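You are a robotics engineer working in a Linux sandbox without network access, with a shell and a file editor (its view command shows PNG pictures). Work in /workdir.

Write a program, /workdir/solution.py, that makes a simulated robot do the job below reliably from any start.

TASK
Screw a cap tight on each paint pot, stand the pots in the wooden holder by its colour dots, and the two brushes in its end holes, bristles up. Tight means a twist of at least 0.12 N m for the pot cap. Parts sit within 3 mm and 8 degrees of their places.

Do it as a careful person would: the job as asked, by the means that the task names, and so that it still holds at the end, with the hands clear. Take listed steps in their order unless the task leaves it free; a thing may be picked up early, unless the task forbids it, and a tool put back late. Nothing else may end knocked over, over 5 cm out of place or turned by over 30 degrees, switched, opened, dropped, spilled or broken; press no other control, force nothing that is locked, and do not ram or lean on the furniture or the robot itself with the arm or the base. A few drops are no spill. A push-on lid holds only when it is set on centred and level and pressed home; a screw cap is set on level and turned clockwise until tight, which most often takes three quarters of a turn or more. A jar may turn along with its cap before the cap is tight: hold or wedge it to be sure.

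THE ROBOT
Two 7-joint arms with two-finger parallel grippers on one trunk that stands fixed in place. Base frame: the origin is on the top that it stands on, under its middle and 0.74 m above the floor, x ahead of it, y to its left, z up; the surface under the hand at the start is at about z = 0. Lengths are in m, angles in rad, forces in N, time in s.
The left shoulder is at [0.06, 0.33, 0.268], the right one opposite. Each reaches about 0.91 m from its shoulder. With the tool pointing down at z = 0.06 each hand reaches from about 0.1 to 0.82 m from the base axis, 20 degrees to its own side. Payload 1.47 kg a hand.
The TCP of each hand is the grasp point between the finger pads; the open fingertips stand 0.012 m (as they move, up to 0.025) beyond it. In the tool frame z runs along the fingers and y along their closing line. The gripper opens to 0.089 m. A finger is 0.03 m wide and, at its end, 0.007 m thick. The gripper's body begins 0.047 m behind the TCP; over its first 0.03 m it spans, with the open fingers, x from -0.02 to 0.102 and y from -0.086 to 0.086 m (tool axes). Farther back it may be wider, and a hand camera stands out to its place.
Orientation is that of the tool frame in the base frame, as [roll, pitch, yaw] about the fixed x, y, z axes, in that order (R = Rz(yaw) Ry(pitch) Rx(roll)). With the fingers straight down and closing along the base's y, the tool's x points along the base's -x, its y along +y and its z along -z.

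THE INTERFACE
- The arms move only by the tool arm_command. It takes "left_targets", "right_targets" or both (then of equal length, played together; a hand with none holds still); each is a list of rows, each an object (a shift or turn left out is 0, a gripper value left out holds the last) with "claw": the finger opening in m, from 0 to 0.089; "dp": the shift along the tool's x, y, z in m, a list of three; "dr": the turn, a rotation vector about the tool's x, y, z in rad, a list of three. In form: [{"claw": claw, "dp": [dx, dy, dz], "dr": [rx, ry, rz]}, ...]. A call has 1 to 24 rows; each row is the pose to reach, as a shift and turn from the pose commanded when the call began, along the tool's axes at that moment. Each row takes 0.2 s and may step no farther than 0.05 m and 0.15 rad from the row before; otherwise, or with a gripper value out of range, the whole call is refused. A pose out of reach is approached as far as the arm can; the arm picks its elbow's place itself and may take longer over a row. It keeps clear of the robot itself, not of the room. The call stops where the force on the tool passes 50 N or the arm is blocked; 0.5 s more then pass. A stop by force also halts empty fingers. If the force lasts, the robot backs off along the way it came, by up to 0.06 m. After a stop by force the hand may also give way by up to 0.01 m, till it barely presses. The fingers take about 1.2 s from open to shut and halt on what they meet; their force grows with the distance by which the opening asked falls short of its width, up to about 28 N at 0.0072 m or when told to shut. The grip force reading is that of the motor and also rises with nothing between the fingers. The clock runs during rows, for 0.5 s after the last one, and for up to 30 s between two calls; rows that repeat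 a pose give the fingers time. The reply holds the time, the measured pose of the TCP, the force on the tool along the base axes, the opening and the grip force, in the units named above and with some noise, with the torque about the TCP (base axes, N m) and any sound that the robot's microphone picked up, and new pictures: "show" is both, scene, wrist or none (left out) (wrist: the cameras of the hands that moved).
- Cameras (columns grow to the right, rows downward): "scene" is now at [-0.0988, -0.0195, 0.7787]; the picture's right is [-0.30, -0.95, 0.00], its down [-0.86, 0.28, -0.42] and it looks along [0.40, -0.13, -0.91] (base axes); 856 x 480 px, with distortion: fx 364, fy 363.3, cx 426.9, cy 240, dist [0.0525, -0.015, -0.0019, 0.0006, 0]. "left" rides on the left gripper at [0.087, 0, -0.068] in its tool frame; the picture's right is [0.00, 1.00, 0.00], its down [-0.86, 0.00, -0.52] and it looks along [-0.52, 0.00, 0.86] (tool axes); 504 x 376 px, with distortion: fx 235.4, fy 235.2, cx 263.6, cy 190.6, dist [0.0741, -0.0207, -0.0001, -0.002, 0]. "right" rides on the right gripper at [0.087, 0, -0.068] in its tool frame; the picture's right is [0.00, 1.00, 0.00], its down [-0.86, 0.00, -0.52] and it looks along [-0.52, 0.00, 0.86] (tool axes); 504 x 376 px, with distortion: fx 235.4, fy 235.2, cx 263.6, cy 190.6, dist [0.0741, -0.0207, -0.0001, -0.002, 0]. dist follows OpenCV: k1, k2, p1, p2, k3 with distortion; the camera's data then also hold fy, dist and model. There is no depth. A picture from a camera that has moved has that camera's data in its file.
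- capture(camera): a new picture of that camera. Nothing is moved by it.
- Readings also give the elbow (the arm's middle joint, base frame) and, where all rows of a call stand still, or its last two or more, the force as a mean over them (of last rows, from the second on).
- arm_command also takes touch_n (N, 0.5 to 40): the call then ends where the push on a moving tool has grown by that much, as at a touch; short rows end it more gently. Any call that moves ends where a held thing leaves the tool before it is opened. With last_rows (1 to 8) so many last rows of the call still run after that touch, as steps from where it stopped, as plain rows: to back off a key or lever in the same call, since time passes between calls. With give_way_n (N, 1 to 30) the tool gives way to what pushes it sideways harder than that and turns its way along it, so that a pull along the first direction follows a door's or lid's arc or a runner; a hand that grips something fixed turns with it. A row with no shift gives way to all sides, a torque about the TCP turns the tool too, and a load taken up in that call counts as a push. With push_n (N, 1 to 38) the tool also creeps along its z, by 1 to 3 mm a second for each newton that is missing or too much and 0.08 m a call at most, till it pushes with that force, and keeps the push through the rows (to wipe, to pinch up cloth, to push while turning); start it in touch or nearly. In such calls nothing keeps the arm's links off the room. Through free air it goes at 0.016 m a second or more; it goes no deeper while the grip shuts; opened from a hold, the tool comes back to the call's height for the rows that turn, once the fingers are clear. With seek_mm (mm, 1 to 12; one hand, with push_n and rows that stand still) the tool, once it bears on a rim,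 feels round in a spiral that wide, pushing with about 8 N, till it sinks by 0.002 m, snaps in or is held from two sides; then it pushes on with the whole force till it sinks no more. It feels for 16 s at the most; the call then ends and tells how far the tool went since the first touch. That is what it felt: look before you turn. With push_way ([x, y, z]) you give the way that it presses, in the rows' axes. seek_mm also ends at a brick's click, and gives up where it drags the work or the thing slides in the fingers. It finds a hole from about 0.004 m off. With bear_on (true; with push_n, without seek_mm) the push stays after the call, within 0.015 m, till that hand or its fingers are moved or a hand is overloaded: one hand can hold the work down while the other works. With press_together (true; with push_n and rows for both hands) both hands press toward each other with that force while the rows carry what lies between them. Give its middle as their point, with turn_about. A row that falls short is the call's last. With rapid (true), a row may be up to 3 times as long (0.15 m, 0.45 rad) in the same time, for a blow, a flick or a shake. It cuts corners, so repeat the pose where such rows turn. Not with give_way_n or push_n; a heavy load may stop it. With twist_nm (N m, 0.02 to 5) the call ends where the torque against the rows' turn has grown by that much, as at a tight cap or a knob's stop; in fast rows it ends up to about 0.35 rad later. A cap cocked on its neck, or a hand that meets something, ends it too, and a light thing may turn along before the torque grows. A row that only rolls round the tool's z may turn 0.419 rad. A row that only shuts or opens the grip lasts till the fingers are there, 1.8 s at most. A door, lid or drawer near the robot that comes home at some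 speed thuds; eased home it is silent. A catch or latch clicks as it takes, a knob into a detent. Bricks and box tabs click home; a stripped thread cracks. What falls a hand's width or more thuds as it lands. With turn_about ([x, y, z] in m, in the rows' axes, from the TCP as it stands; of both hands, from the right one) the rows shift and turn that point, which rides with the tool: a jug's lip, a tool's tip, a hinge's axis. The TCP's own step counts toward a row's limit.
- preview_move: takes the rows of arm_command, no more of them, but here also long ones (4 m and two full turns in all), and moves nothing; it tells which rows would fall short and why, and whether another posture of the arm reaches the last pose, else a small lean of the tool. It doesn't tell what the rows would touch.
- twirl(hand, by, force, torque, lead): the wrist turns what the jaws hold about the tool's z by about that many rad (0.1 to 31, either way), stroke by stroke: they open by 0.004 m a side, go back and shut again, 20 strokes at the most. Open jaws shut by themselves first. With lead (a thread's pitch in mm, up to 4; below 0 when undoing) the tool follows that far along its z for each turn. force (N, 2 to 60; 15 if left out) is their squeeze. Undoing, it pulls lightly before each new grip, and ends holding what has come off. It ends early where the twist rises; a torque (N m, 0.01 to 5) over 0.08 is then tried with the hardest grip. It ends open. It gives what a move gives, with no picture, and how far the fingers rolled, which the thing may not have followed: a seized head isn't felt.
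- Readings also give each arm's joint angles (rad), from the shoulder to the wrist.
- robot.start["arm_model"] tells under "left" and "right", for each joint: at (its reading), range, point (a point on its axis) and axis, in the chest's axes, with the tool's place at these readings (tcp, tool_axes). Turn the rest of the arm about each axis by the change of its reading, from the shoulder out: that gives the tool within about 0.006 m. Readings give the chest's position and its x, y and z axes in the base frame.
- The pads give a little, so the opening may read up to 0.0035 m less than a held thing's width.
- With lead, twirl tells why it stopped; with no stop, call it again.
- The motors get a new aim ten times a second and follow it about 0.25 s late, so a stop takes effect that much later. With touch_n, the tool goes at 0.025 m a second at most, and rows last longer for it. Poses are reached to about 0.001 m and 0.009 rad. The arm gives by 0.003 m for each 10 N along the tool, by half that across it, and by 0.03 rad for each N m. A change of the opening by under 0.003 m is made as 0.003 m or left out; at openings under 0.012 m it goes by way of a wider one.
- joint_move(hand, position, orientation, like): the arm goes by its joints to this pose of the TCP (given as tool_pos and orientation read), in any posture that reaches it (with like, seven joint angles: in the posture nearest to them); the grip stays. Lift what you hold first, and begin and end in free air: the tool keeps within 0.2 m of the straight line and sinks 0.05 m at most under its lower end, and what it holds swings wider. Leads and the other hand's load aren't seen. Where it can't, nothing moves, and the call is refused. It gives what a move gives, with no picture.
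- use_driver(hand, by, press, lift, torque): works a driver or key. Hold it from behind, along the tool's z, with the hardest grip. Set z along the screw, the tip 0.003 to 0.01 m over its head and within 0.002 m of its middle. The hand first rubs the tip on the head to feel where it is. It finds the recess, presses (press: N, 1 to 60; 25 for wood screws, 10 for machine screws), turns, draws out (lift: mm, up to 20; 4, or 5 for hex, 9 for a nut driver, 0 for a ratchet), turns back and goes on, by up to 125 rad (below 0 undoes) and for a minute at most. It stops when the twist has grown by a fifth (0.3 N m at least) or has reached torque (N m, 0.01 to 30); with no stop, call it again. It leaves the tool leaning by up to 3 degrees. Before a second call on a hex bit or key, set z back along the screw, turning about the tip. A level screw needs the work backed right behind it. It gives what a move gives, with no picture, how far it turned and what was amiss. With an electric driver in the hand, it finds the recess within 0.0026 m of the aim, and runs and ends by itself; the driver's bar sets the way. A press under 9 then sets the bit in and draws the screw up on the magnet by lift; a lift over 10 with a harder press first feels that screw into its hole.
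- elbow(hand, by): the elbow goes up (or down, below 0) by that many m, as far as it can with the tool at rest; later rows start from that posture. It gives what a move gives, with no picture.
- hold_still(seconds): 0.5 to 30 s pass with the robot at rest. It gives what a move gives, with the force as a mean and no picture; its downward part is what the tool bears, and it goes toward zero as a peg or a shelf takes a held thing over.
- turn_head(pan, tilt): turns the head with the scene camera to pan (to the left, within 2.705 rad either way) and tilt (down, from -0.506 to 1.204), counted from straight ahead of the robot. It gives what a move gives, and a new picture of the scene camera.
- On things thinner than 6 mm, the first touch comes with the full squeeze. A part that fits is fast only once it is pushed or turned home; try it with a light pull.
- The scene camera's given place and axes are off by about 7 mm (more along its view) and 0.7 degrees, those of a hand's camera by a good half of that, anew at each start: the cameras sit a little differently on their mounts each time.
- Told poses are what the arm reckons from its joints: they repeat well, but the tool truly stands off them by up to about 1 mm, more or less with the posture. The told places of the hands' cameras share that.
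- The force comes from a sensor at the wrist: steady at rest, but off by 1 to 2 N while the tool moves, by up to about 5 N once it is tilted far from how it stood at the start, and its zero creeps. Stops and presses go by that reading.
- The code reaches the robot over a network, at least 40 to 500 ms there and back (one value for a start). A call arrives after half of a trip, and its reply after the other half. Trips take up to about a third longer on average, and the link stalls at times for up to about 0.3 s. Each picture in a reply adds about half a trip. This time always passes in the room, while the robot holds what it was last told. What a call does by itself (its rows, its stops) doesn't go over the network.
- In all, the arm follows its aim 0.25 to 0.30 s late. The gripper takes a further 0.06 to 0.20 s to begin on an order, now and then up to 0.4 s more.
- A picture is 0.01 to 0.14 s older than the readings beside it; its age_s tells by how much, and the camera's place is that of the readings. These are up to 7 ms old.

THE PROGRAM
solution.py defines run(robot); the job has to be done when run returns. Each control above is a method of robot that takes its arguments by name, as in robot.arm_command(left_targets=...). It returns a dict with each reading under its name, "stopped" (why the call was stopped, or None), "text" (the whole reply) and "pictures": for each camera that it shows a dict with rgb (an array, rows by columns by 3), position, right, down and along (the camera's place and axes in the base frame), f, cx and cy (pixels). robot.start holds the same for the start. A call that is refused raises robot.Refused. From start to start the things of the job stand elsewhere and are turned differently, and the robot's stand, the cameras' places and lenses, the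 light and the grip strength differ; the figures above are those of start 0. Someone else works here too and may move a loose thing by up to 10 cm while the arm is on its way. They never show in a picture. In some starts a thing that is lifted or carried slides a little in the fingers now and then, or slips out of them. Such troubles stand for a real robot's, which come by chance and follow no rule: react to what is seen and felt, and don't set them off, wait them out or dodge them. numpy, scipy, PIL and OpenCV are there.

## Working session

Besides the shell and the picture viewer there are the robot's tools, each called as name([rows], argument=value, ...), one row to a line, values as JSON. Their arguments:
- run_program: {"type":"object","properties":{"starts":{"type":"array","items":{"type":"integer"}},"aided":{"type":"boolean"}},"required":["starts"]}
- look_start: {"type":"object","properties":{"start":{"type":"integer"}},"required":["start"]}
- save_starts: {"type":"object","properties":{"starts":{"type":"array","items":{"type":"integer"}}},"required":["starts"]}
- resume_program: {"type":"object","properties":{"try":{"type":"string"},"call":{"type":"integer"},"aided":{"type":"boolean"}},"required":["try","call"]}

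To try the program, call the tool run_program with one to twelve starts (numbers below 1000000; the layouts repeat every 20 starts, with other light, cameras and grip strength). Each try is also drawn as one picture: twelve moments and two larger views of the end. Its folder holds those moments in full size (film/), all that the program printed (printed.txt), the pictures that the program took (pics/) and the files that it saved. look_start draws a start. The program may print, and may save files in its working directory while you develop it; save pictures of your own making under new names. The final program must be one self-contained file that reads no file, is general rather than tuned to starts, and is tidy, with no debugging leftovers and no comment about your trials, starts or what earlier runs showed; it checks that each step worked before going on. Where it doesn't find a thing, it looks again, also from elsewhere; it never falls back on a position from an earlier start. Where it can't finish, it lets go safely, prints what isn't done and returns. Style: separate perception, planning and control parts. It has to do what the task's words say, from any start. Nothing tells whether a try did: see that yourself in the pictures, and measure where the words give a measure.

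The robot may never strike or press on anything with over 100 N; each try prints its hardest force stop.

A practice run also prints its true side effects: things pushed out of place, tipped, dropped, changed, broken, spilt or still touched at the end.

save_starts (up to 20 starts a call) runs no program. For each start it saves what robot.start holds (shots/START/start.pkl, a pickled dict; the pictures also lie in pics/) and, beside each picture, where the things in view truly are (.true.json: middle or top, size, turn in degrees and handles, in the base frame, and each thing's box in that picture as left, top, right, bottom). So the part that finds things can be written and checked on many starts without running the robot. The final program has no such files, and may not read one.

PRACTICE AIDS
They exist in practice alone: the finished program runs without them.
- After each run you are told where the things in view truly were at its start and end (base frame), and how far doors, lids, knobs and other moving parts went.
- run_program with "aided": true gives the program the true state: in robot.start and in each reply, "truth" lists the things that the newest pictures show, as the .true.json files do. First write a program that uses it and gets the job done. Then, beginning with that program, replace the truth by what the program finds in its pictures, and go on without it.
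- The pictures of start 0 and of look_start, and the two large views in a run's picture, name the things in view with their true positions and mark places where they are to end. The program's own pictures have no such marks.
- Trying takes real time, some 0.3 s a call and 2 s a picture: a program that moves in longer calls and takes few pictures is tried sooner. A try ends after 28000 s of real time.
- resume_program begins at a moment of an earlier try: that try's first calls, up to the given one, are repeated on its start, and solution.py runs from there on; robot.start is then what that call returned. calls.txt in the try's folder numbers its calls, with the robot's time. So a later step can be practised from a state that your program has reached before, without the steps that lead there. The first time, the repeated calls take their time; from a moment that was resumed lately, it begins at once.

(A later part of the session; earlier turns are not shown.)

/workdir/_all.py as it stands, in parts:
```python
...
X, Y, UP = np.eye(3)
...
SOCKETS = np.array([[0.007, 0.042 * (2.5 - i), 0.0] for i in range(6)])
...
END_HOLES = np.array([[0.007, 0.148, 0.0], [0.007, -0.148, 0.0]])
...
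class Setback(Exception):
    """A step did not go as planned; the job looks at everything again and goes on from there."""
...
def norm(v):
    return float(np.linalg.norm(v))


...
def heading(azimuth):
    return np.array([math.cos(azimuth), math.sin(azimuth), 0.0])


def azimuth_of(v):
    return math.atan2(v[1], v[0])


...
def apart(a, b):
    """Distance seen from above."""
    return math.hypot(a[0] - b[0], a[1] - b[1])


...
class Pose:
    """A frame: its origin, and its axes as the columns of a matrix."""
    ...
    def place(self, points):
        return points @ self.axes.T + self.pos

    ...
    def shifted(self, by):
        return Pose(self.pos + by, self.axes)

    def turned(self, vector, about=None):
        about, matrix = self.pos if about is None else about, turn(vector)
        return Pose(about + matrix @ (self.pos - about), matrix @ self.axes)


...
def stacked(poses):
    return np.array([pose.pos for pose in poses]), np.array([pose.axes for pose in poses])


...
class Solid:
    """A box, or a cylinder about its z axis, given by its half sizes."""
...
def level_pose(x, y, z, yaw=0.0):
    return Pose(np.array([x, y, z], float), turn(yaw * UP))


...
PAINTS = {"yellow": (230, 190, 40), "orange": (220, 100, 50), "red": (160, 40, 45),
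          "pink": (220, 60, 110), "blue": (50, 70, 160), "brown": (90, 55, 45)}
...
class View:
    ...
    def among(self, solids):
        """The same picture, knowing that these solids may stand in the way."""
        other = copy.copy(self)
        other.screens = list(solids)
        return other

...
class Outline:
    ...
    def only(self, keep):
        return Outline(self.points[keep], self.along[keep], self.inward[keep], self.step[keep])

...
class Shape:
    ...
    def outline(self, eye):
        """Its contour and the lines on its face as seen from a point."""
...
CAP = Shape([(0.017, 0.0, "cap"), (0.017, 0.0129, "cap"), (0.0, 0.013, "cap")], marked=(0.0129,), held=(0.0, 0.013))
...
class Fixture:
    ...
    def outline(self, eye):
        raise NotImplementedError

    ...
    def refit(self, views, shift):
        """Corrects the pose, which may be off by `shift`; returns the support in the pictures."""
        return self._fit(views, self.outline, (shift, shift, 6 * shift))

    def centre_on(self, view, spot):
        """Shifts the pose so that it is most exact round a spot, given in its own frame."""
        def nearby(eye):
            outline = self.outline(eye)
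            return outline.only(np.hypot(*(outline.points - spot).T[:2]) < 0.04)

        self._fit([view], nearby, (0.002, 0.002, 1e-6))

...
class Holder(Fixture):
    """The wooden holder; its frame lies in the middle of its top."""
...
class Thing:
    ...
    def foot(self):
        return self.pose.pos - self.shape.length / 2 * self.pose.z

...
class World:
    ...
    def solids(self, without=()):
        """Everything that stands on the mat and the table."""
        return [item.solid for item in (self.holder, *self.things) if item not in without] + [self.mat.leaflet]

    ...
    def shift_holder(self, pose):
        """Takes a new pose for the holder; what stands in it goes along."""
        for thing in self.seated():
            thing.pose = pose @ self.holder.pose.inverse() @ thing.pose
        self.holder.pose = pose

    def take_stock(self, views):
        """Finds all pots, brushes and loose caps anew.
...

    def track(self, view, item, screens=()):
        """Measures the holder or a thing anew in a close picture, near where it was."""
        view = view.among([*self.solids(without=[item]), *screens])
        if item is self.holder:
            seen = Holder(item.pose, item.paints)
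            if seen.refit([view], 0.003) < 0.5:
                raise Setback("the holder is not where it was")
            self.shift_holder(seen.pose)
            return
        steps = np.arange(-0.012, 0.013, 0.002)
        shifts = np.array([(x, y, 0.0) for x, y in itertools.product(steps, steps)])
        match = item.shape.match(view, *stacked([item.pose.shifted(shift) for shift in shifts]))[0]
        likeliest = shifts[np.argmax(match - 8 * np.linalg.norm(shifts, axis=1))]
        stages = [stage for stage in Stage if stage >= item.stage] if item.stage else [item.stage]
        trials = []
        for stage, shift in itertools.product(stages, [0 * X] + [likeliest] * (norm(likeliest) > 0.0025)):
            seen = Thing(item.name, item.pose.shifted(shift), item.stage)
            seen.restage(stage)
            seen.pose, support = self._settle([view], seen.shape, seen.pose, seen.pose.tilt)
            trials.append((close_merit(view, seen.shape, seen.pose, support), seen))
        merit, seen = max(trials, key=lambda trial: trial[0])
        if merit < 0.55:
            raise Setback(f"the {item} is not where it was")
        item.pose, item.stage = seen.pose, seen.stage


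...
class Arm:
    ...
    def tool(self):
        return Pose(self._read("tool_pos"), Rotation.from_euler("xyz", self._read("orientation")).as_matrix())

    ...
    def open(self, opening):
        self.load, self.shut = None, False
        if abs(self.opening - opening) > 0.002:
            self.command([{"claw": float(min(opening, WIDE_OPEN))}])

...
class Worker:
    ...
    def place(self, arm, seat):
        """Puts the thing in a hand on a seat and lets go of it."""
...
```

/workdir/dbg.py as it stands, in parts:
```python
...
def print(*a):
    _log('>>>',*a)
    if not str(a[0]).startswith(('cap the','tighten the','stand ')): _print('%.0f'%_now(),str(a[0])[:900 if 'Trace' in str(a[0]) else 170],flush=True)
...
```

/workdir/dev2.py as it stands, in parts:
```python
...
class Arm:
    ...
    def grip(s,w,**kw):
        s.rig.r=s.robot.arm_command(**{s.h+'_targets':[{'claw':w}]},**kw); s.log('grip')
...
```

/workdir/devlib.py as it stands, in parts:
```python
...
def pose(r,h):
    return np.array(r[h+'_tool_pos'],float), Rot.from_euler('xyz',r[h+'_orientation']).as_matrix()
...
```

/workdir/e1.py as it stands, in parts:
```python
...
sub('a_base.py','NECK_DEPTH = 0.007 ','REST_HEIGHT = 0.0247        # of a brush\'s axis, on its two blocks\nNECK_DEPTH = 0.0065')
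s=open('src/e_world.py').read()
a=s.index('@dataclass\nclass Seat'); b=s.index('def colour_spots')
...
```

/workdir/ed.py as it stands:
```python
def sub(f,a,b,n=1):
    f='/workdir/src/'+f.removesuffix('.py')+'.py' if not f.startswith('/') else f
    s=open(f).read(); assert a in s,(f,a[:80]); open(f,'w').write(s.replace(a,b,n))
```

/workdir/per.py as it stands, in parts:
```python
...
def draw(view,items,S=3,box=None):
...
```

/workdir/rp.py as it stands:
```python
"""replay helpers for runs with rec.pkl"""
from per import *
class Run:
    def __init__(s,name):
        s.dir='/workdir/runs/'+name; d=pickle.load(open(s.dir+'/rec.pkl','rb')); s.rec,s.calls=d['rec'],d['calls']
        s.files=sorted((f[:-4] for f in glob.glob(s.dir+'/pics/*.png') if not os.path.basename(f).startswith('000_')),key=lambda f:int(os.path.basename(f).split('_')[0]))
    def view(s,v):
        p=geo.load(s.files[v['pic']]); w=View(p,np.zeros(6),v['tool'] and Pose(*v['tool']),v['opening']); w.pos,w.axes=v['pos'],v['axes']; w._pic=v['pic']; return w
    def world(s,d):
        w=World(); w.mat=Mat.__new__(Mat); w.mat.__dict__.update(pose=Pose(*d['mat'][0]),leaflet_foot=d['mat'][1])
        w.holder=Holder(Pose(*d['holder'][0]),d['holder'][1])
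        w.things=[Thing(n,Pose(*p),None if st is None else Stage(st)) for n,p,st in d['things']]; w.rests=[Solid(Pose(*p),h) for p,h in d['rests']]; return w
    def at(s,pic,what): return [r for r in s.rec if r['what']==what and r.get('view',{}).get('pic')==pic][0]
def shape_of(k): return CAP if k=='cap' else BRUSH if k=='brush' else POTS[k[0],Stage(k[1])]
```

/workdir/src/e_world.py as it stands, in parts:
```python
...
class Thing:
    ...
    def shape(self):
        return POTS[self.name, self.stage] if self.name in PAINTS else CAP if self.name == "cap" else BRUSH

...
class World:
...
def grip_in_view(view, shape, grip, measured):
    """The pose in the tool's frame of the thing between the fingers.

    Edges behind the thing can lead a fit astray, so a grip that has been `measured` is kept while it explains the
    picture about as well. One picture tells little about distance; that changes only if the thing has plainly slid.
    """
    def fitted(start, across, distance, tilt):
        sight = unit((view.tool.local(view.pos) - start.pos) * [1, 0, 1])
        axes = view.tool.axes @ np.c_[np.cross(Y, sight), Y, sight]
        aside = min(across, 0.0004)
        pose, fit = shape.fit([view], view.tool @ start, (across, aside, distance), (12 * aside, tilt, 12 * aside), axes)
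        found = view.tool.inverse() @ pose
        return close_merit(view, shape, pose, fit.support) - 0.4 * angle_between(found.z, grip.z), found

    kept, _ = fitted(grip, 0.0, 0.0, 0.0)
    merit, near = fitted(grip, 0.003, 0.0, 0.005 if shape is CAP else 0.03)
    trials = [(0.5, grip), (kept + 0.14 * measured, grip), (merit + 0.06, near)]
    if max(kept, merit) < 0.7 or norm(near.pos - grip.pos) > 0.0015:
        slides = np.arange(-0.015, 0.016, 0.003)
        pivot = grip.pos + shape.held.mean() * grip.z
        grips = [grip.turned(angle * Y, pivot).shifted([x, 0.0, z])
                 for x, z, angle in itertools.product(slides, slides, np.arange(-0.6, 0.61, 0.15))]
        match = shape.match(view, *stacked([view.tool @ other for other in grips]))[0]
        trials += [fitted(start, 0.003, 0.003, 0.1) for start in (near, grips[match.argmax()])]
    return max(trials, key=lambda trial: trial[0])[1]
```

```bash
cd /workdir && python3 - <<'EOF'
s=open('src/e_world.py').read()
i=s.index('    kept, _ = fitted(')
s=s[:i]+'''    kept, _ = fitted(grip, 0.0, 0.0, 0.0)
    merit, near = fitted(grip, 0.003, 0.0, 0.005 if shape is CAP else 0.03)
    trials = [(0.45, grip), (kept + 0.14 * measured, grip), (merit + 0.06, near)]
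    if max(kept, merit) < 0.7 or norm(near.pos - grip.pos) > 0.0015:
        pivot, slides = grip.pos + shape.held.mean() * grip.z, np.arange(-0.012, 0.013, 0.002)
        for angle in np.arange(-0.48, 0.49, 0.06):
            grips = [grip.turned(angle * Y, pivot).shifted([x, 0.0, z]) for x, z in itertools.product(slides, slides)]
            match = shape.match(view, *stacked([view.tool @ other for other in grips]))[0]
            start = grips[np.argmax(match - 10 * np.hypot(*np.meshgrid(slides, slides)).ravel())]
            trials.append(fitted(start, 0.003, 0.003, 0.05))
    return max(trials, key=lambda trial: trial[0])[1]
'''
open('src/e_world.py','w').write(s)
EOF
cat >> t_rp.py <<'EOF'
    else: print('changed',Counter(r[2] if r[2] not in PAINTS else 'pot' for r in res if not r[4]))
EOF
RUNS="017_start0 017_start9 017_start22 017_start37"; N=10 python3 t_rp.py grip 0 $RUNS; for p in 3 7 -5 -10 -20; do echo == $p; N=0 python3 t_rp.py grip $p $RUNS; done
```

```text
017_start0 145 brush None  t91 [-2.51 -0.9  -0.97] true tilt 90 capz 0
017_start0 148 brush None  t0 [ 0.29 -0.14 -2.05] true tilt 3 capz 0
017_start9 148 brush None  t0 [ 0.27  2.22 -1.35] true tilt 2 capz 0
017_start9 149 brush None  t0 [-0.05  2.18 -1.55] true tilt 4 capz 0
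017_start9 154 brush None  t2 [ 1.13 -2.18 -0.53] true tilt 1 capz 0
017_start22 109 brush None  t91 [-2.6   0.07 -0.84] true tilt 90 capz 0
017_start22 110 brush None  t0 [-1.81 -1.74 -0.03] true tilt 1 capz 0
cap 76 rms [0.82 0.86 0.64]
brush 37 rms [1.04 1.09 0.84]
pot 109 rms [0.78 0.58 0.52]
bad 7 of 222 time 0.15
changed Counter()
== 3
cap 76 rms [1.1 1.  1.1]
brush 37 rms [0.92 1.09 0.8 ]
pot 109 rms [0.88 0.85 1.16]
bad 48 of 222 time 0.36
changed Counter({'pot': 20, 'cap': 17, 'brush': 8})
== 7
cap 76 rms [1.09 0.97 1.27]
brush 37 rms [0.94 0.98 0.64]
pot 109 rms [0.79 0.65 0.57]
bad 22 of 222 time 0.37
changed Counter({'cap': 12, 'brush': 6})
== -5
cap 76 rms [1.08 1.   1.02]
brush 37 rms [0.95 1.01 0.64]
pot 109 rms [0.84 0.7  0.71]
bad 27 of 222 time 0.33
changed Counter({'cap': 14, 'brush': 5})
== -10
cap 76 rms [1.01 0.95 0.99]
brush 37 rms [0.93 1.56 0.76]
pot 109 rms [0.82 0.83 0.76]
bad 34 of 222 time 0.35
changed Counter({'cap': 17, 'brush': 7, 'pot': 5})
== -20
cap 76 rms [1.06 0.94 1.2 ]
brush 37 rms [0.97 1.75 0.96]
pot 109 rms [1.08 1.9  1.34]
bad 45 of 222 time 0.33
changed Counter({'cap': 21, 'pot': 11, 'brush': 8})
```

```bash
cd /workdir && cat > e3.py <<'EOF'
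from ed import sub
sub('e_world','''    def track(self, view, item, screens=()):
        """Measures the holder or a thing anew in a close picture, near where it was."""
        view = view.among([*self.solids(without=[item]), *screens])
        if item is self.holder:
            seen = Holder(item.pose, item.paints)
            if seen.refit([view], 0.003) < 0.5:
                raise Setback("the holder is not where it was")
            self.shift_holder(seen.pose)
            return
''','''    def track_holder(self, view, spot, screens):
        """Measures the holder anew in a close picture, most exactly round one spot of it."""
        view = view.among([*self.solids(without=[self.holder]), *screens])
        seen = Holder(self.holder.pose, self.holder.paints)
        if seen.refit([view], 0.003) < 0.5:
            raise Setback("the holder is not where it was")
        seen.centre_on(view, spot)
        self.shift_holder(seen.pose)

    def track(self, view, item, screens=()):
        """Measures a thing anew in a close picture, near where it was."""
        view = view.among([*self.solids(without=[item]), *screens])
''')
EOF
python3 e3.py; cat > t_h.py <<'EOF'
from rp import *
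ims=[]
for name in sys.argv[1:]:
    R=Run(name); H=None
    for r in R.rec:
        if r['what']=='grip': lastg=r
        if r['what']!='track' or r['item'] is not None: continue
        r['world']['things']=[(n,p,4 if s==2 and name.startswith('017') else s) for n,p,s in r['world']['things']]
        v=R.view(r['view']); w=R.world(r['world']); sc=[Solid(Pose(*p),h,True) for p,h in r['screens']]
        k=lastg['shape']; sh=shape_of(k if k=='brush' else (k[0],4)); P=sc[0].pose; foot=P.pos-sh.length/2*P.z
        holes=np.r_[SOCKETS,END_HOLES]; hole=min(holes,key=lambda h:apart(w.holder.pose.place(h),foot))
        g=Holder(w.holder.pose,w.holder.paints); vv=v.among([*w.solids(without=[w.holder]),*sc]); s=g.refit([vv],0.003)
        w.track_holder(v,hole,sc)
        T=[t for t in r['truth'] if 'holder' in t['name']]
        th=T and level_pose(*T[0]['centre'],np.radians(T[0]['turn']+90)).place(hole)
        key='brush' if k=='brush' else 'paint pot'; x=min((t for t in r['truth'] if key in t['name']),key=lambda t:norm(t['centre']-P.pos))
        e=(P.pos-x['centre'])[:2]
        az=heading(azimuth_of(v.tool.axes[:,0]) if k!='brush' else azimuth_of(v.tool.z)); B=np.array([az,np.cross(UP,az)])[:,:2]
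        print(name,v._pic,k if k=='brush' else k[0],'h%.0f'%((foot[2]-0.033)*1e3),'s%.2f'%s,'local-global',B@(w.holder.pose.place(hole)-g.pose.place(hole))[:2]*1e3,
              'thing err',B@e*1e3,*(('rel glob',B@((g.pose.place(hole)-th)[:2]-e)*1e3,'rel loc',B@((w.holder.pose.place(hole)-th)[:2]-e)*1e3) if T else ()))
        if k=='brush' or k[0]=='brown':
            o=lambda eye:(lambda o:o.only(np.hypot(*(o.points-hole).T[:2])<0.04))(w.holder.outline(eye))
            ims.append(draw(vv,[(o,w.holder.pose)],S=4,box=380))
ims=ims[:20]
while len(ims)%5: ims.append(ims[0]*0)
cv2.imwrite('m.png',np.vstack([np.hstack(ims[i:i+5]) for i in range(0,len(ims),5)]))
EOF
python3 t_h.py 017_start0 017_start9 017_start22 | cut -c5-150 | awk 'NR%1==0' | grep -v 'yellow\|orange\|pink'
```

```text
Traceback (most recent call last):
  File "/workdir/t_h.py", line 15, in <module>
    th=T and level_pose(*T[0]['centre'],np.radians(T[0]['turn']+90)).place(hole)
                                                   ~~~~^^^^^^^^
KeyError: 'turn'
```

View /workdir/m.png

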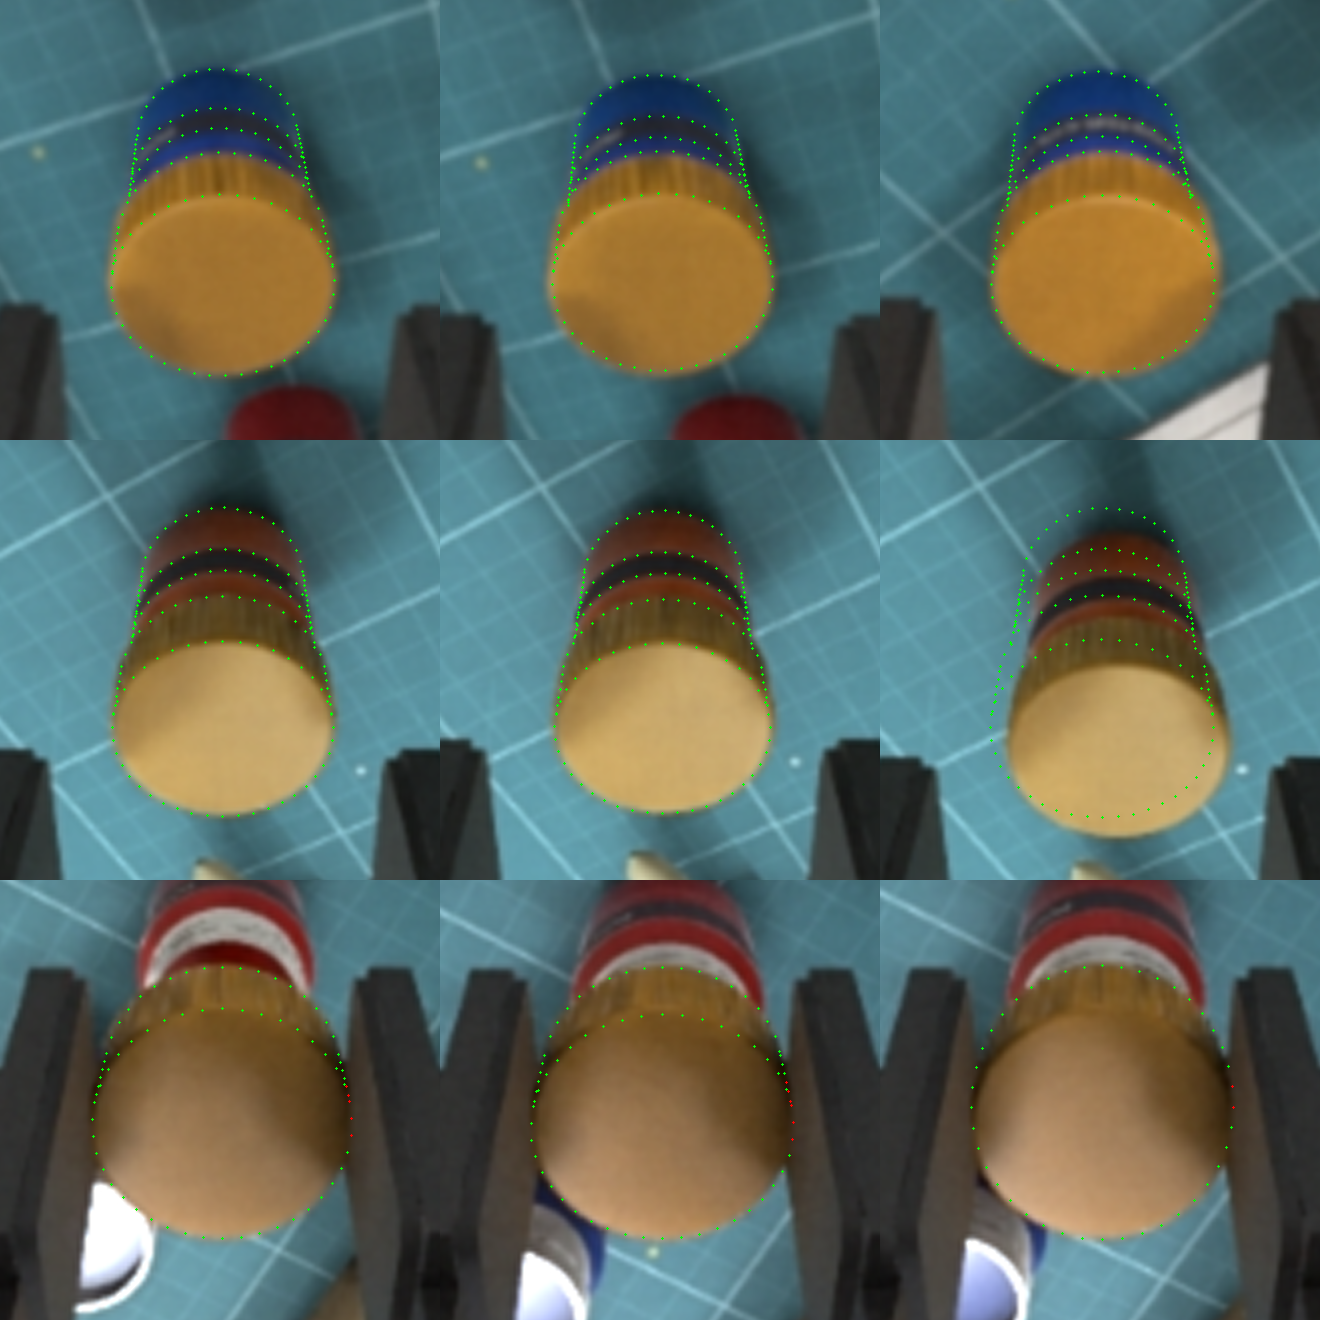

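```bash
cd /workdir && python3 - <<'EOF'
from rp import *
R=Run('017_start0')
for r in R.rec[::-1]:
    T=[t for t in r['truth'] if 'holder' in t['name']]
    if T: print(T[0]); break
EOF
```

```text
{'name': 'paint holder', 'centre': [0.306, -0.125, 0.021], 'size': [0.33, 0.068, 0.024], 'yaw': -90.0, 'tilt': 0, 'foot_top_z': [0.009, 0.033]}
```

```bash
cd /workdir && sed -i "s/T\[0\]\['turn'\]+90))/T[0]['yaw']+90))/" t_h.py && python3 t_h.py 017_start0 017_start9 017_start22 | cut -c5-150 | grep -v 'yellow\|orange\|pink'
```

```text
start0 123 red h22 s0.99 local-global [-0.09 -0.07] thing err [-0.22  0.62] rel glob [ 0.35 -0.04] rel loc [ 0.26 -0.11]
start0 124 red h5 s0.97 local-global [-0.25 -0.08] thing err [-0.86 -0.45] rel glob [0.57 0.59] rel loc [0.32 0.51]
start0 131 blue h21 s0.97 local-global [ 0.02 -0.02] thing err [-0.87  0.39] rel glob [ 0.52 -0.15] rel loc [ 0.54 -0.16]
start0 132 blue h4 s0.97 local-global [-0.26 -0.07] thing err [-0.78  0.65] rel glob [ 0.57 -0.21] rel loc [ 0.31 -0.27]
start0 135 brown h22 s0.99 local-global [-0.14 -0.04] thing err [0.69 0.27] rel glob [-0.66 -0.07] rel loc [-0.8  -0.11]
start0 136 brown h4 s1.00 local-global [-0.11  0.05] thing err [-0.11 -0.15] rel glob [0.15 0.53] rel loc [0.04 0.57]
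start0 139 brush h22 s0.93 local-global [-0.62 -0.59] thing err [0.7  0.27] rel glob [0.87 0.84] rel loc [0.25 0.25]
start0 140 brush h6 s0.93 local-global [-0.95 -0.64] thing err [0.78 1.15] rel glob [1.07 0.2 ] rel loc [ 0.12 -0.44]
start0 141 brush h5 s0.93 local-global [-0.84 -0.56] thing err [0.7  1.23] rel glob [0.97 0.07] rel loc [ 0.13 -0.49]
start0 142 brush h6 s0.90 local-global [-1.3  -0.82] thing err [1.09 0.45] rel glob [1.76 1.24] rel loc [0.46 0.42]
start0 143 brush h5 s0.91 local-global [-0.92 -0.77] thing err [0.77 1.  ] rel glob [1.57 0.65] rel loc [ 0.64 -0.13]
start0 146 brush h22 s0.94 local-global [0. 0.] thing err [0.57 0.1 ] rel glob [ 0.99 -0.01] rel loc [ 0.99 -0.01]
start0 147 brush h3 s0.98 local-global [0. 0.] thing err [ 0.06 -0.18] rel glob [1.43 0.2 ] rel loc [1.43 0.2 ]
start0 148 brush h4 s0.97 local-global [-0.48  0.05] thing err [-0.15 -0.29] rel glob [1.46 0.32] rel loc [0.98 0.38]
start0 149 brush h4 s0.96 local-global [-0.6   0.09] thing err [ 0.06 -0.08] rel glob [1.4  0.17] rel loc [0.8  0.26]
start0 150 brush h3 s0.97 local-global [-0.59  0.04] thing err [0.06 0.  ] rel glob [1.34 0.04] rel loc [0.75 0.08]
start9 125 red h21 s0.98 local-global [-0.02 -0.03] thing err [-0.8 -0.8] rel glob [0.05 0.45] rel loc [0.03 0.42]
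start9 126 red h4 s1.00 local-global [-0.1   0.02] thing err [-0.99 -0.56] rel glob [0.26 0.35] rel loc [0.16 0.38]
start9 127 red h5 s0.96 local-global [0.03 0.04] thing err [-0.72 -0.24] rel glob [-0.04  0.11] rel loc [-0.01  0.16]
start9 134 blue h22 s0.98 local-global [-0.17 -0.  ] thing err [-0.45 -0.35] rel glob [-0.09 -0.09] rel loc [-0.25 -0.1 ]
start9 135 blue h3 s0.99 local-global [-0.26  0.04] thing err [-0.9   0.37] rel glob [ 0.33 -0.52] rel loc [ 0.07 -0.49]
start9 138 brown h22 s0.96 local-global [-0.14  0.  ] thing err [-0.83 -0.76] rel glob [0.31 0.34] rel loc [0.17 0.34]
start9 139 brown h4 s0.99 local-global [-0.25  0.04] thing err [-0.97 -0.64] rel glob [0.56 0.17] rel loc [0.31 0.21]
start9 140 brown h4 s0.99 local-global [-0.23  0.05] thing err [-0.09 -0.32] rel glob [-0.26  0.45] rel loc [-0.49  0.5 ]
start9 141 brown h5 s1.00 local-global [-0.27  0.02] thing err [-0.54 -0.1 ] rel glob [ 0.21 -0.13] rel loc [-0.06 -0.11]
start9 142 brown h4 s0.99 local-global [-0.13  0.04] thing err [-0.83  0.06] rel glob [ 0.41 -0.16] rel loc [ 0.28 -0.12]
start9 145 brush h21 s0.92 local-global [-0.61 -0.54] thing err [-0.26 -0.78] rel glob [0.71 0.19] rel loc [ 0.09 -0.35]
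start9 146 brush h4 s0.97 local-global [0. 0.] thing err [-1.52 -1.02] rel glob [2.01 0.38] rel loc [2.01 0.38]
start9 147 brush h3 s0.96 local-global [0. 0.] thing err [-1.46 -1.44] rel glob [2.4  1.01] rel loc [2.4  1.01]
start9 148 brush h3 s0.97 local-global [0. 0.] thing err [-3.1  -0.88] rel glob [3.81 0.46] rel loc [3.81 0.46]
start9 149 brush h4 s0.95 local-global [0. 0.] thing err [-2.91 -1.27] rel glob [3.8  0.77] rel loc [3.8  0.77]
start9 152 brush h23 s0.92 local-global [-0.2   0.25] thing err [-0.53 -0.24] rel glob [0.79 0.3 ] rel loc [0.58 0.54]
start9 153 brush h4 s0.93 local-global [-1.29  0.14] thing err [-0.55 -0.26] rel glob [1.99 0.44] rel loc [0.7  0.58]
start9 154 brush h4 s0.95 local-global [0. 0.] thing err [-2.39 -0.54] rel glob [3.58 0.27] rel loc [3.58 0.27]
start9 155 brush h4 s0.93 local-global [-0.57  0.11] thing err [-1.73  0.06] rel glob [ 2.26 -0.1 ] rel loc [1.68 0.01]
start9 156 brush h5 s0.90 local-global [-1.3   0.35] thing err [-2.1  -0.53] rel glob [3.44 0.33] rel loc [2.14 0.68]
start22 93 red h22 s0.86 local-global [-0.08 -0.13] thing err [ 0.31 -1.44] rel glob [-0.25  0.28] rel loc [-0.32  0.15]
start22 94 red h4 s0.84 local-global [0.6  0.01] thing err [ 0.41 -1.41] rel glob [-1.    0.17] rel loc [-0.4   0.18]
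start22 101 blue h22 s0.99 local-global [-0.09 -0.03] thing err [ 0.59 -1.26] rel glob [-0.37 -0.14] rel loc [-0.47 -0.17]
start22 102 blue h4 s1.00 local-global [-0.03 -0.08] thing err [ 1.11 -1.17] rel glob [-0.9  -0.24] rel loc [-0.93 -0.32]
start22 105 brown h23 s1.00 local-global [-0.14 -0.05] thing err [ 0.46 -0.92] rel glob [-0.01 -0.82] rel loc [-0.15 -0.86]
start22 106 brown h4 s0.97 local-global [-0.21 -0.03] thing err [ 0.7  -1.43] rel glob [-0.19 -0.31] rel loc [-0.39 -0.35]
start22 107 brown h5 s1.00 local-global [-0.18 -0.1 ] thing err [ 0.62 -0.71] rel glob [-0.43 -1.07] rel loc [-0.61 -1.16]
start22 110 brush h23 s0.91 local-global [-1.27 -0.41] thing err [ 1.16 -1.48] rel glob [1.39 0.09] rel loc [ 0.12 -0.31]
start22 111 brush h4 s0.85 local-global [-0.69 -0.34] thing err [ 1.45 -1.33] rel glob [ 0.58 -0.09] rel loc [-0.11 -0.42]
start22 112 brush h4 s0.87 local-global [-0.5  -0.07] thing err [ 1.32 -0.89] rel glob [ 0.55 -0.46] rel loc [ 0.04 -0.53]
start22 113 brush h3 s0.93 local-global [0. 0.] thing err [-0.35 -1.56] rel glob [ 3.4  -0.43] rel loc [ 3.4  -0.43]
start22 114 brush h5 s0.93 local-global [-1.35 -0.37] thing err [ 0.96 -1.06] rel glob [ 2.19 -0.86] rel loc [ 0.84 -1.23]
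start22 115 brush h4 s0.82 local-global [-0.75 -0.22] thing err [ 1.37 -1.18] rel glob [ 1.21 -1.06] rel loc [ 0.46 -1.28]
start22 118 brush h23 s0.91 local-global [0.14 0.09] thing err [ 0.74 -1.05] rel glob [-1.09  1.82] rel loc [-0.96  1.91]
start22 119 brush h5 s0.98 local-global [0.37 0.4 ] thing err [-0.34 -0.75] rel glob [0.15 1.47] rel loc [0.52 1.86]
start22 120 brush h4 s0.98 local-global [0. 0.] thing err [-0.61 -0.98] rel glob [0.36 1.9 ] rel loc [0.36 1.9 ]
start22 121 brush h4 s0.98 local-global [0. 0.] thing err [-0.66 -1.11] rel glob [0.64 1.89] rel loc [0.64 1.89]
start22 122 brush h5 s0.97 local-global [0. 0.] thing err [-2.45 -1.51] rel glob [2.62 2.04] rel loc [2.62 2.04]
```

View /workdir/m.png

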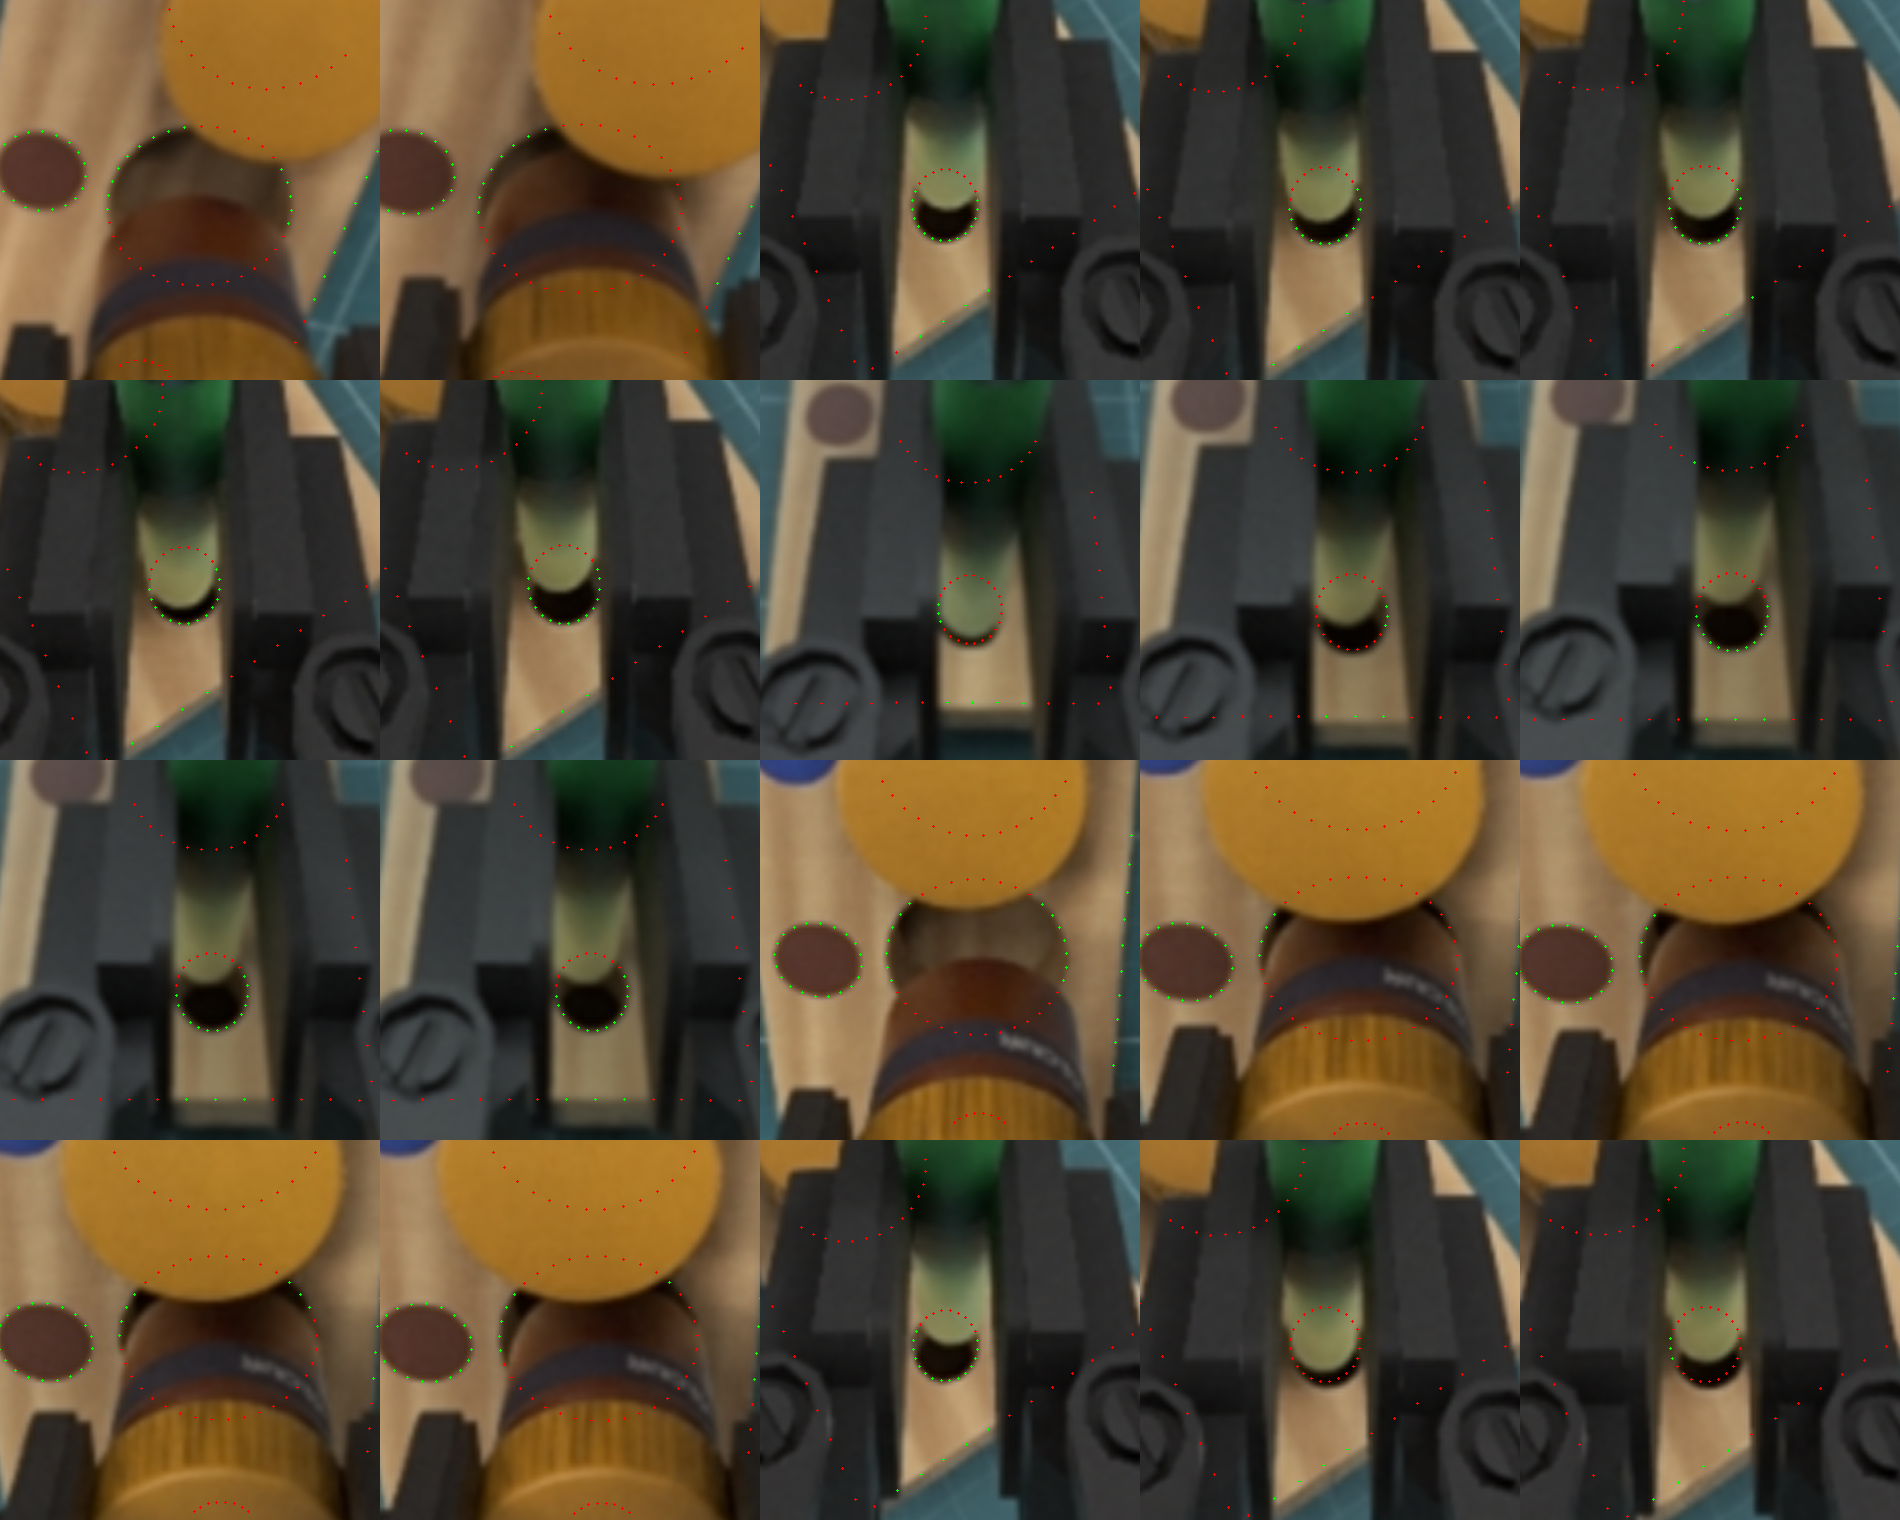

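```bash
cd /workdir && cat > t_1.py <<'EOF'
from rp import *
for name,side,a,b in (('017_start9','right',138,143),('017_start9','right',125,128),('017_start22','right',105,108),('017_start9','left',45,47)):
    R=Run(name); print(name)
    for i,(c,p,r) in enumerate(R.calls):
        if a<=p<b and c!='capture':
            if r['stopped'] or 1:
              s=min(('left','right'),key=lambda s:r[s+'_tool_pos'][2])
              if r[s+'_tool_pos'][2]<0.1 and r[s+'_grip_width']<0.036: print(i,p,s,np.array(r[s+'_tool_pos'])*1e3,r[s+'_wrist_force'],r[s+'_moment'],r['stopped'] and r['stopped'][:20]+r['stopped'][-110:])
        elif a<=p<b: print('   ',[(t['name'][:9],t['centre'],t.get('tilt')) for t in r['truth'] if 'holder' in t['name'] or (t['centre'][2]>0.045 and 'pot' in t['name'] and t['centre'][2]!=0.055)])
EOF
python3 t_1.py | cut -c1-250
```

```text
017_start9
    [('paint pot', [0.365, -0.181, 0.077], 1), ('pot cap', [0.366, -0.181, 0.095], 1), ('paint hol', [0.357, -0.075, 0.021], 0)]
737 138 right [ 365.4 -180.8   92.1] [-0.1, 0.5, -0.8] [-0.07, -0.02, 0.01] None
    [('paint pot', [0.365, -0.179, 0.059], 1), ('pot cap', [0.365, -0.18, 0.077], 1), ('paint hol', [0.357, -0.075, 0.021], 0)]
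739 139 right [ 365.  -180.2   86.2] [-0.5, 0.6, -0.7] [-0.09, -0.04, 0.0] stopped in row 4 (ril changed by as much as was asked; the commanded pose now lies on the row's line, as far along as the tool got
740 139 right [ 365.8 -180.3   92.6] [-0.4, 0.5, -0.6] [-0.07, -0.06, 0.0] None
    [('paint pot', [0.366, -0.18, 0.059], 1), ('pot cap', [0.366, -0.18, 0.077], 1), ('paint hol', [0.358, -0.075, 0.021], 0)]
742 140 right [ 366.  -181.    86.5] [-0.2, 0.4, -0.9] [-0.06, -0.03, 0.0] stopped in row 4 (ril changed by as much as was asked; the commanded pose now lies on the row's line, as far along as the tool got
743 140 right [ 365.6 -180.8   92.9] [-0.5, 0.4, -0.6] [-0.05, -0.08, -0.01] None
    [('paint pot', [0.366, -0.18, 0.059], 1), ('pot cap', [0.366, -0.18, 0.077], 1), ('paint hol', [0.358, -0.075, 0.021], 0)]
745 141 right [ 366.2 -180.8   86.6] [-1.2, 0.3, 0.6] [-0.04, -0.02, 0.0] stopped in row 4 (ril changed by as much as was asked; the commanded pose now lies on the row's line, as far along as the tool got
746 141 right [ 366.7 -181.    92.6] [-0.5, 0.2, -0.4] [-0.03, -0.09, 0.0] None
    [('paint pot', [0.367, -0.18, 0.059], 1), ('pot cap', [0.367, -0.18, 0.077], 1), ('paint hol', [0.358, -0.075, 0.021], 0)]
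748 142 right [ 366.3 -180.8   86.3] [-1.2, 0.6, -0.7] [-0.06, 0.0, 0.01] stopped in row 4 (ril changed by as much as was asked; the commanded pose now lies on the row's line, as far along as the tool got
749 142 right [ 365.6 -180.8   70.2] [1.0, 0.6, 4.8] [-0.06, -0.12, 0.0] None
017_start9
    [('paint pot', [0.364, -0.052, 0.076], 1), ('pot cap', [0.46, 0.028, 0.049], 0), ('pot cap', [0.463, -0.042, 0.049], 0), ('pot cap', [0.365, -0.053, 0.094], 1), ('pot cap', [0.456, -0.178, 0.049], 0), ('paint hol', [0.357, -0.075, 0.021], 0)]
689 125 right [365.1 -54.6  92.5] [-0.4, 0.6, -0.7] [-0.09, -0.06, 0.01] None
    [('paint pot', [0.365, -0.054, 0.059], 1), ('pot cap', [0.46, 0.028, 0.049], 0), ('pot cap', [0.463, -0.042, 0.049], 0), ('pot cap', [0.365, -0.055, 0.077], 1), ('pot cap', [0.456, -0.178, 0.049], 0), ('paint hol', [0.357, -0.075, 0.021], 0)]
691 126 right [365.1 -54.9  85.9] [-0.7, 0.5, -0.8] [-0.07, -0.05, 0.0] stopped in row 4 (ril changed by as much as was asked; the commanded pose now lies on the row's line, as far along as the tool got
692 126 right [365.3 -54.7  92.7] [-0.2, 0.4, -0.7] [-0.05, -0.03, 0.0] None
    [('paint pot', [0.365, -0.054, 0.059], 1), ('pot cap', [0.46, 0.028, 0.049], 0), ('pot cap', [0.463, -0.042, 0.049], 0), ('pot cap', [0.365, -0.054, 0.077], 1), ('pot cap', [0.456, -0.178, 0.049], 0), ('paint hol', [0.357, -0.075, 0.021], 0)]
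694 127 right [365.  -54.7  70.4] [-0.5, 0.5, -0.2] [-0.08, -0.04, 0.0] stopped in row 10 (rl changed by as much as was asked; the commanded pose now lies on the row's line, as far along as the tool got
017_start22
    [('paint pot', [0.364, -0.131, 0.077], 1), ('pot cap', [0.364, -0.131, 0.095], 1), ('paint hol', [0.356, -0.025, 0.021], 0)]
631 105 right [ 364.4 -129.6   92.1] [0.4, -0.1, -0.1] [0.02, 0.07, 0.0] None
    [('paint pot', [0.364, -0.129, 0.059], 1), ('pot cap', [0.364, -0.129, 0.077], 1), ('paint hol', [0.356, -0.025, 0.021], 0)]
633 106 right [ 364.8 -130.1   86.1] [-0.5, -0.4, 0.0] [0.01, 0.09, 0.0] stopped in row 4 (ril changed by as much as was asked; the commanded pose now lies on the row's line, as far along as the tool got
634 106 right [ 364.8 -130.    92.4] [0.8, -0.3, -0.1] [0.04, 0.13, 0.0] None
    [('paint pot', [0.365, -0.13, 0.059], 1), ('pot cap', [0.365, -0.13, 0.077], 1), ('paint hol', [0.356, -0.025, 0.021], 0)]
636 107 right [ 364.  -130.7   70.1] [0.6, -0.4, 0.8] [0.05, 0.11, 0.01] stopped in row 10 (rl changed by as much as was asked; the commanded pose now lies on the row's line, as far along as the tool got
017_start9
    [('pot cap', [0.475, 0.125, 0.049], 0), ('pot cap', [0.462, -0.111, 0.049], 0), ('pot cap', [0.46, -0.231, 0.081], 0), ('paint hol', [0.357, -0.075, 0.021], 0)]
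234 45 left [ 460.2 -231.4   86.7] [-0.1, 0.2, 0.4] [-0.02, 0.0, 0.01] None
    [('pot cap', [0.475, 0.125, 0.049], 0), ('pot cap', [0.462, -0.111, 0.049], 0), ('pot cap', [0.46, -0.23, 0.064], 0), ('paint hol', [0.357, -0.075, 0.021], 0)]
236 46 left [ 460.3 -230.5   82.6] [-0.1, 0.2, 0.2] [-0.03, 0.01, 0.01] stopped in row 3 (lel changed by as much as was asked; the commanded pose now lies on the row's line, as far along as the tool got
237 46 left [ 460.1 -230.5   85.4] [-0.1, 0.3, 0.2] [-0.04, 0.0, 0.0] None
```

```bash
cd /workdir && cat > t_st.py <<'EOF'
"""replays surveys: t_st.py run index... (negative from the end)"""
from rp import *
name=sys.argv[1]; R=Run(name); S=[r for r in R.rec if r['what']=='take_stock']; print(len(S),'surveys')
for k in sys.argv[2:]:
    r=S[int(k)]; r['world']['things']=[(n,p,4 if s==2 and name.startswith('017') else s) for n,p,s in r['world']['things']]
    w=R.world(r['world']); V=[R.view(v) for v in r['views']]; t0=time.process_time(); w.take_stock(V)
    print('survey',k,'%.1f s'%(time.process_time()-t0),len(w.things))
    for t in w.things:
        key={'cap':'cap','brush':'brush'}.get(t.name,'paint pot'); c=t.pose.pos+((0.02195-t.shape.length/2)*t.pose.z if t.stage is not None else 0)
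        T=[x for q in R.calls[max(0,r['n']-25):r['n']] for x in q[2].get('truth') or [] if key in x['name']]
        x=min(T,key=lambda x:norm(c-x['centre']))
        if t.name=='brush' or norm(c-x['centre'])>0.002: print('  ',t,t.stage,t.pose.pos*1e3,'t%.1f'%np.degrees(t.pose.tilt),'err',(c-x['centre'])*1e3,x['tilt'])
ims=[cv2.resize(draw(v,[(t.shape.outline,t.pose) for t in w.things if t.name=='brush' or os.environ.get('ALL')],S=2),(630,470),interpolation=cv2.INTER_AREA) for v in V][:9]
while len(ims)%3: ims.append(ims[0]*0)
cv2.imwrite('m.png',np.vstack([np.hstack(ims[i:i+3]) for i in range(0,len(ims),3)]))
EOF
python3 t_st.py 017_start22 -1;python3 t_st.py 017_start9 -1 -2 -3 -4; python3 t_st.py 017_start0 -1 -2 -3 -4
```

```text
2 surveys
survey -1 14.2 s 8
   brush None [ 362.31 -172.94   86.7 ] t0.4 err [ 0.31 -0.94  0.7 ] 0
   brush None [360.27 122.56  85.52] t0.9 err [-0.73 -0.44 -0.48] 0
7 surveys
survey -1 11.2 s 8
   brush None [373.28  81.26  86.17] t7.5 err [0.28 1.26 0.17] 8
   brush None [ 365.29 -223.05   86.75] t0.8 err [-0.71 -1.05  0.75] 0
survey -2 9.4 s 8
   brush None [ 365.81 -223.02   85.2 ] t0.0 err [-0.19 -1.02 -0.8 ] 0
   brush None [373.31  82.37  86.2 ] t5.8 err [0.31 2.37 0.2 ] 8
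survey -3 9.3 s 8
   brush None [ 365.48 -222.9    86.66] t0.4 err [-0.52 -0.9   0.66] 0
   brush None [369.24 103.93  69.79] t12.0 err [ -3.76  23.93 -16.21] 8
survey -4 11.3 s 8
   brush None [ 365.4  -223.04   86.72] t0.5 err [-0.6  -1.04  0.72] 0
   brush None [373.13  79.94  86.8 ] t7.6 err [ 0.13 -0.06  0.8 ] 8
7 surveys
survey -1 10.8 s 8
   brush None [ 312.62 -273.66   87.15] t1.3 err [-0.38 -0.66  1.15] 0
   brush None [311.    41.05  79.2 ] t0.0 err [-3.   18.05 -6.8 ] 0
survey -2 13.0 s 8
   brush None [310.61  43.98  80.37] t11.1 err [-3.39 20.98 -5.63] 0
   brush None [ 312.77 -274.01   86.89] t1.4 err [-0.23 -1.01  0.89] 0
survey -3 16.5 s 8
   brush None [ 312.69 -274.29   86.98] t2.0 err [-0.31 -1.29  0.98] 0
   brush None [314.22  21.55  85.2 ] t0.0 err [ 0.22 -1.45 -0.8 ] 0
survey -4 19.2 s 8
   brush None [ 312.35 -276.37   85.32] t2.2 err [-0.65 -3.37 -0.68] 0
   brush None [314.82  22.52  86.67] t0.3 err [ 0.82 -0.48  0.67] 0
```

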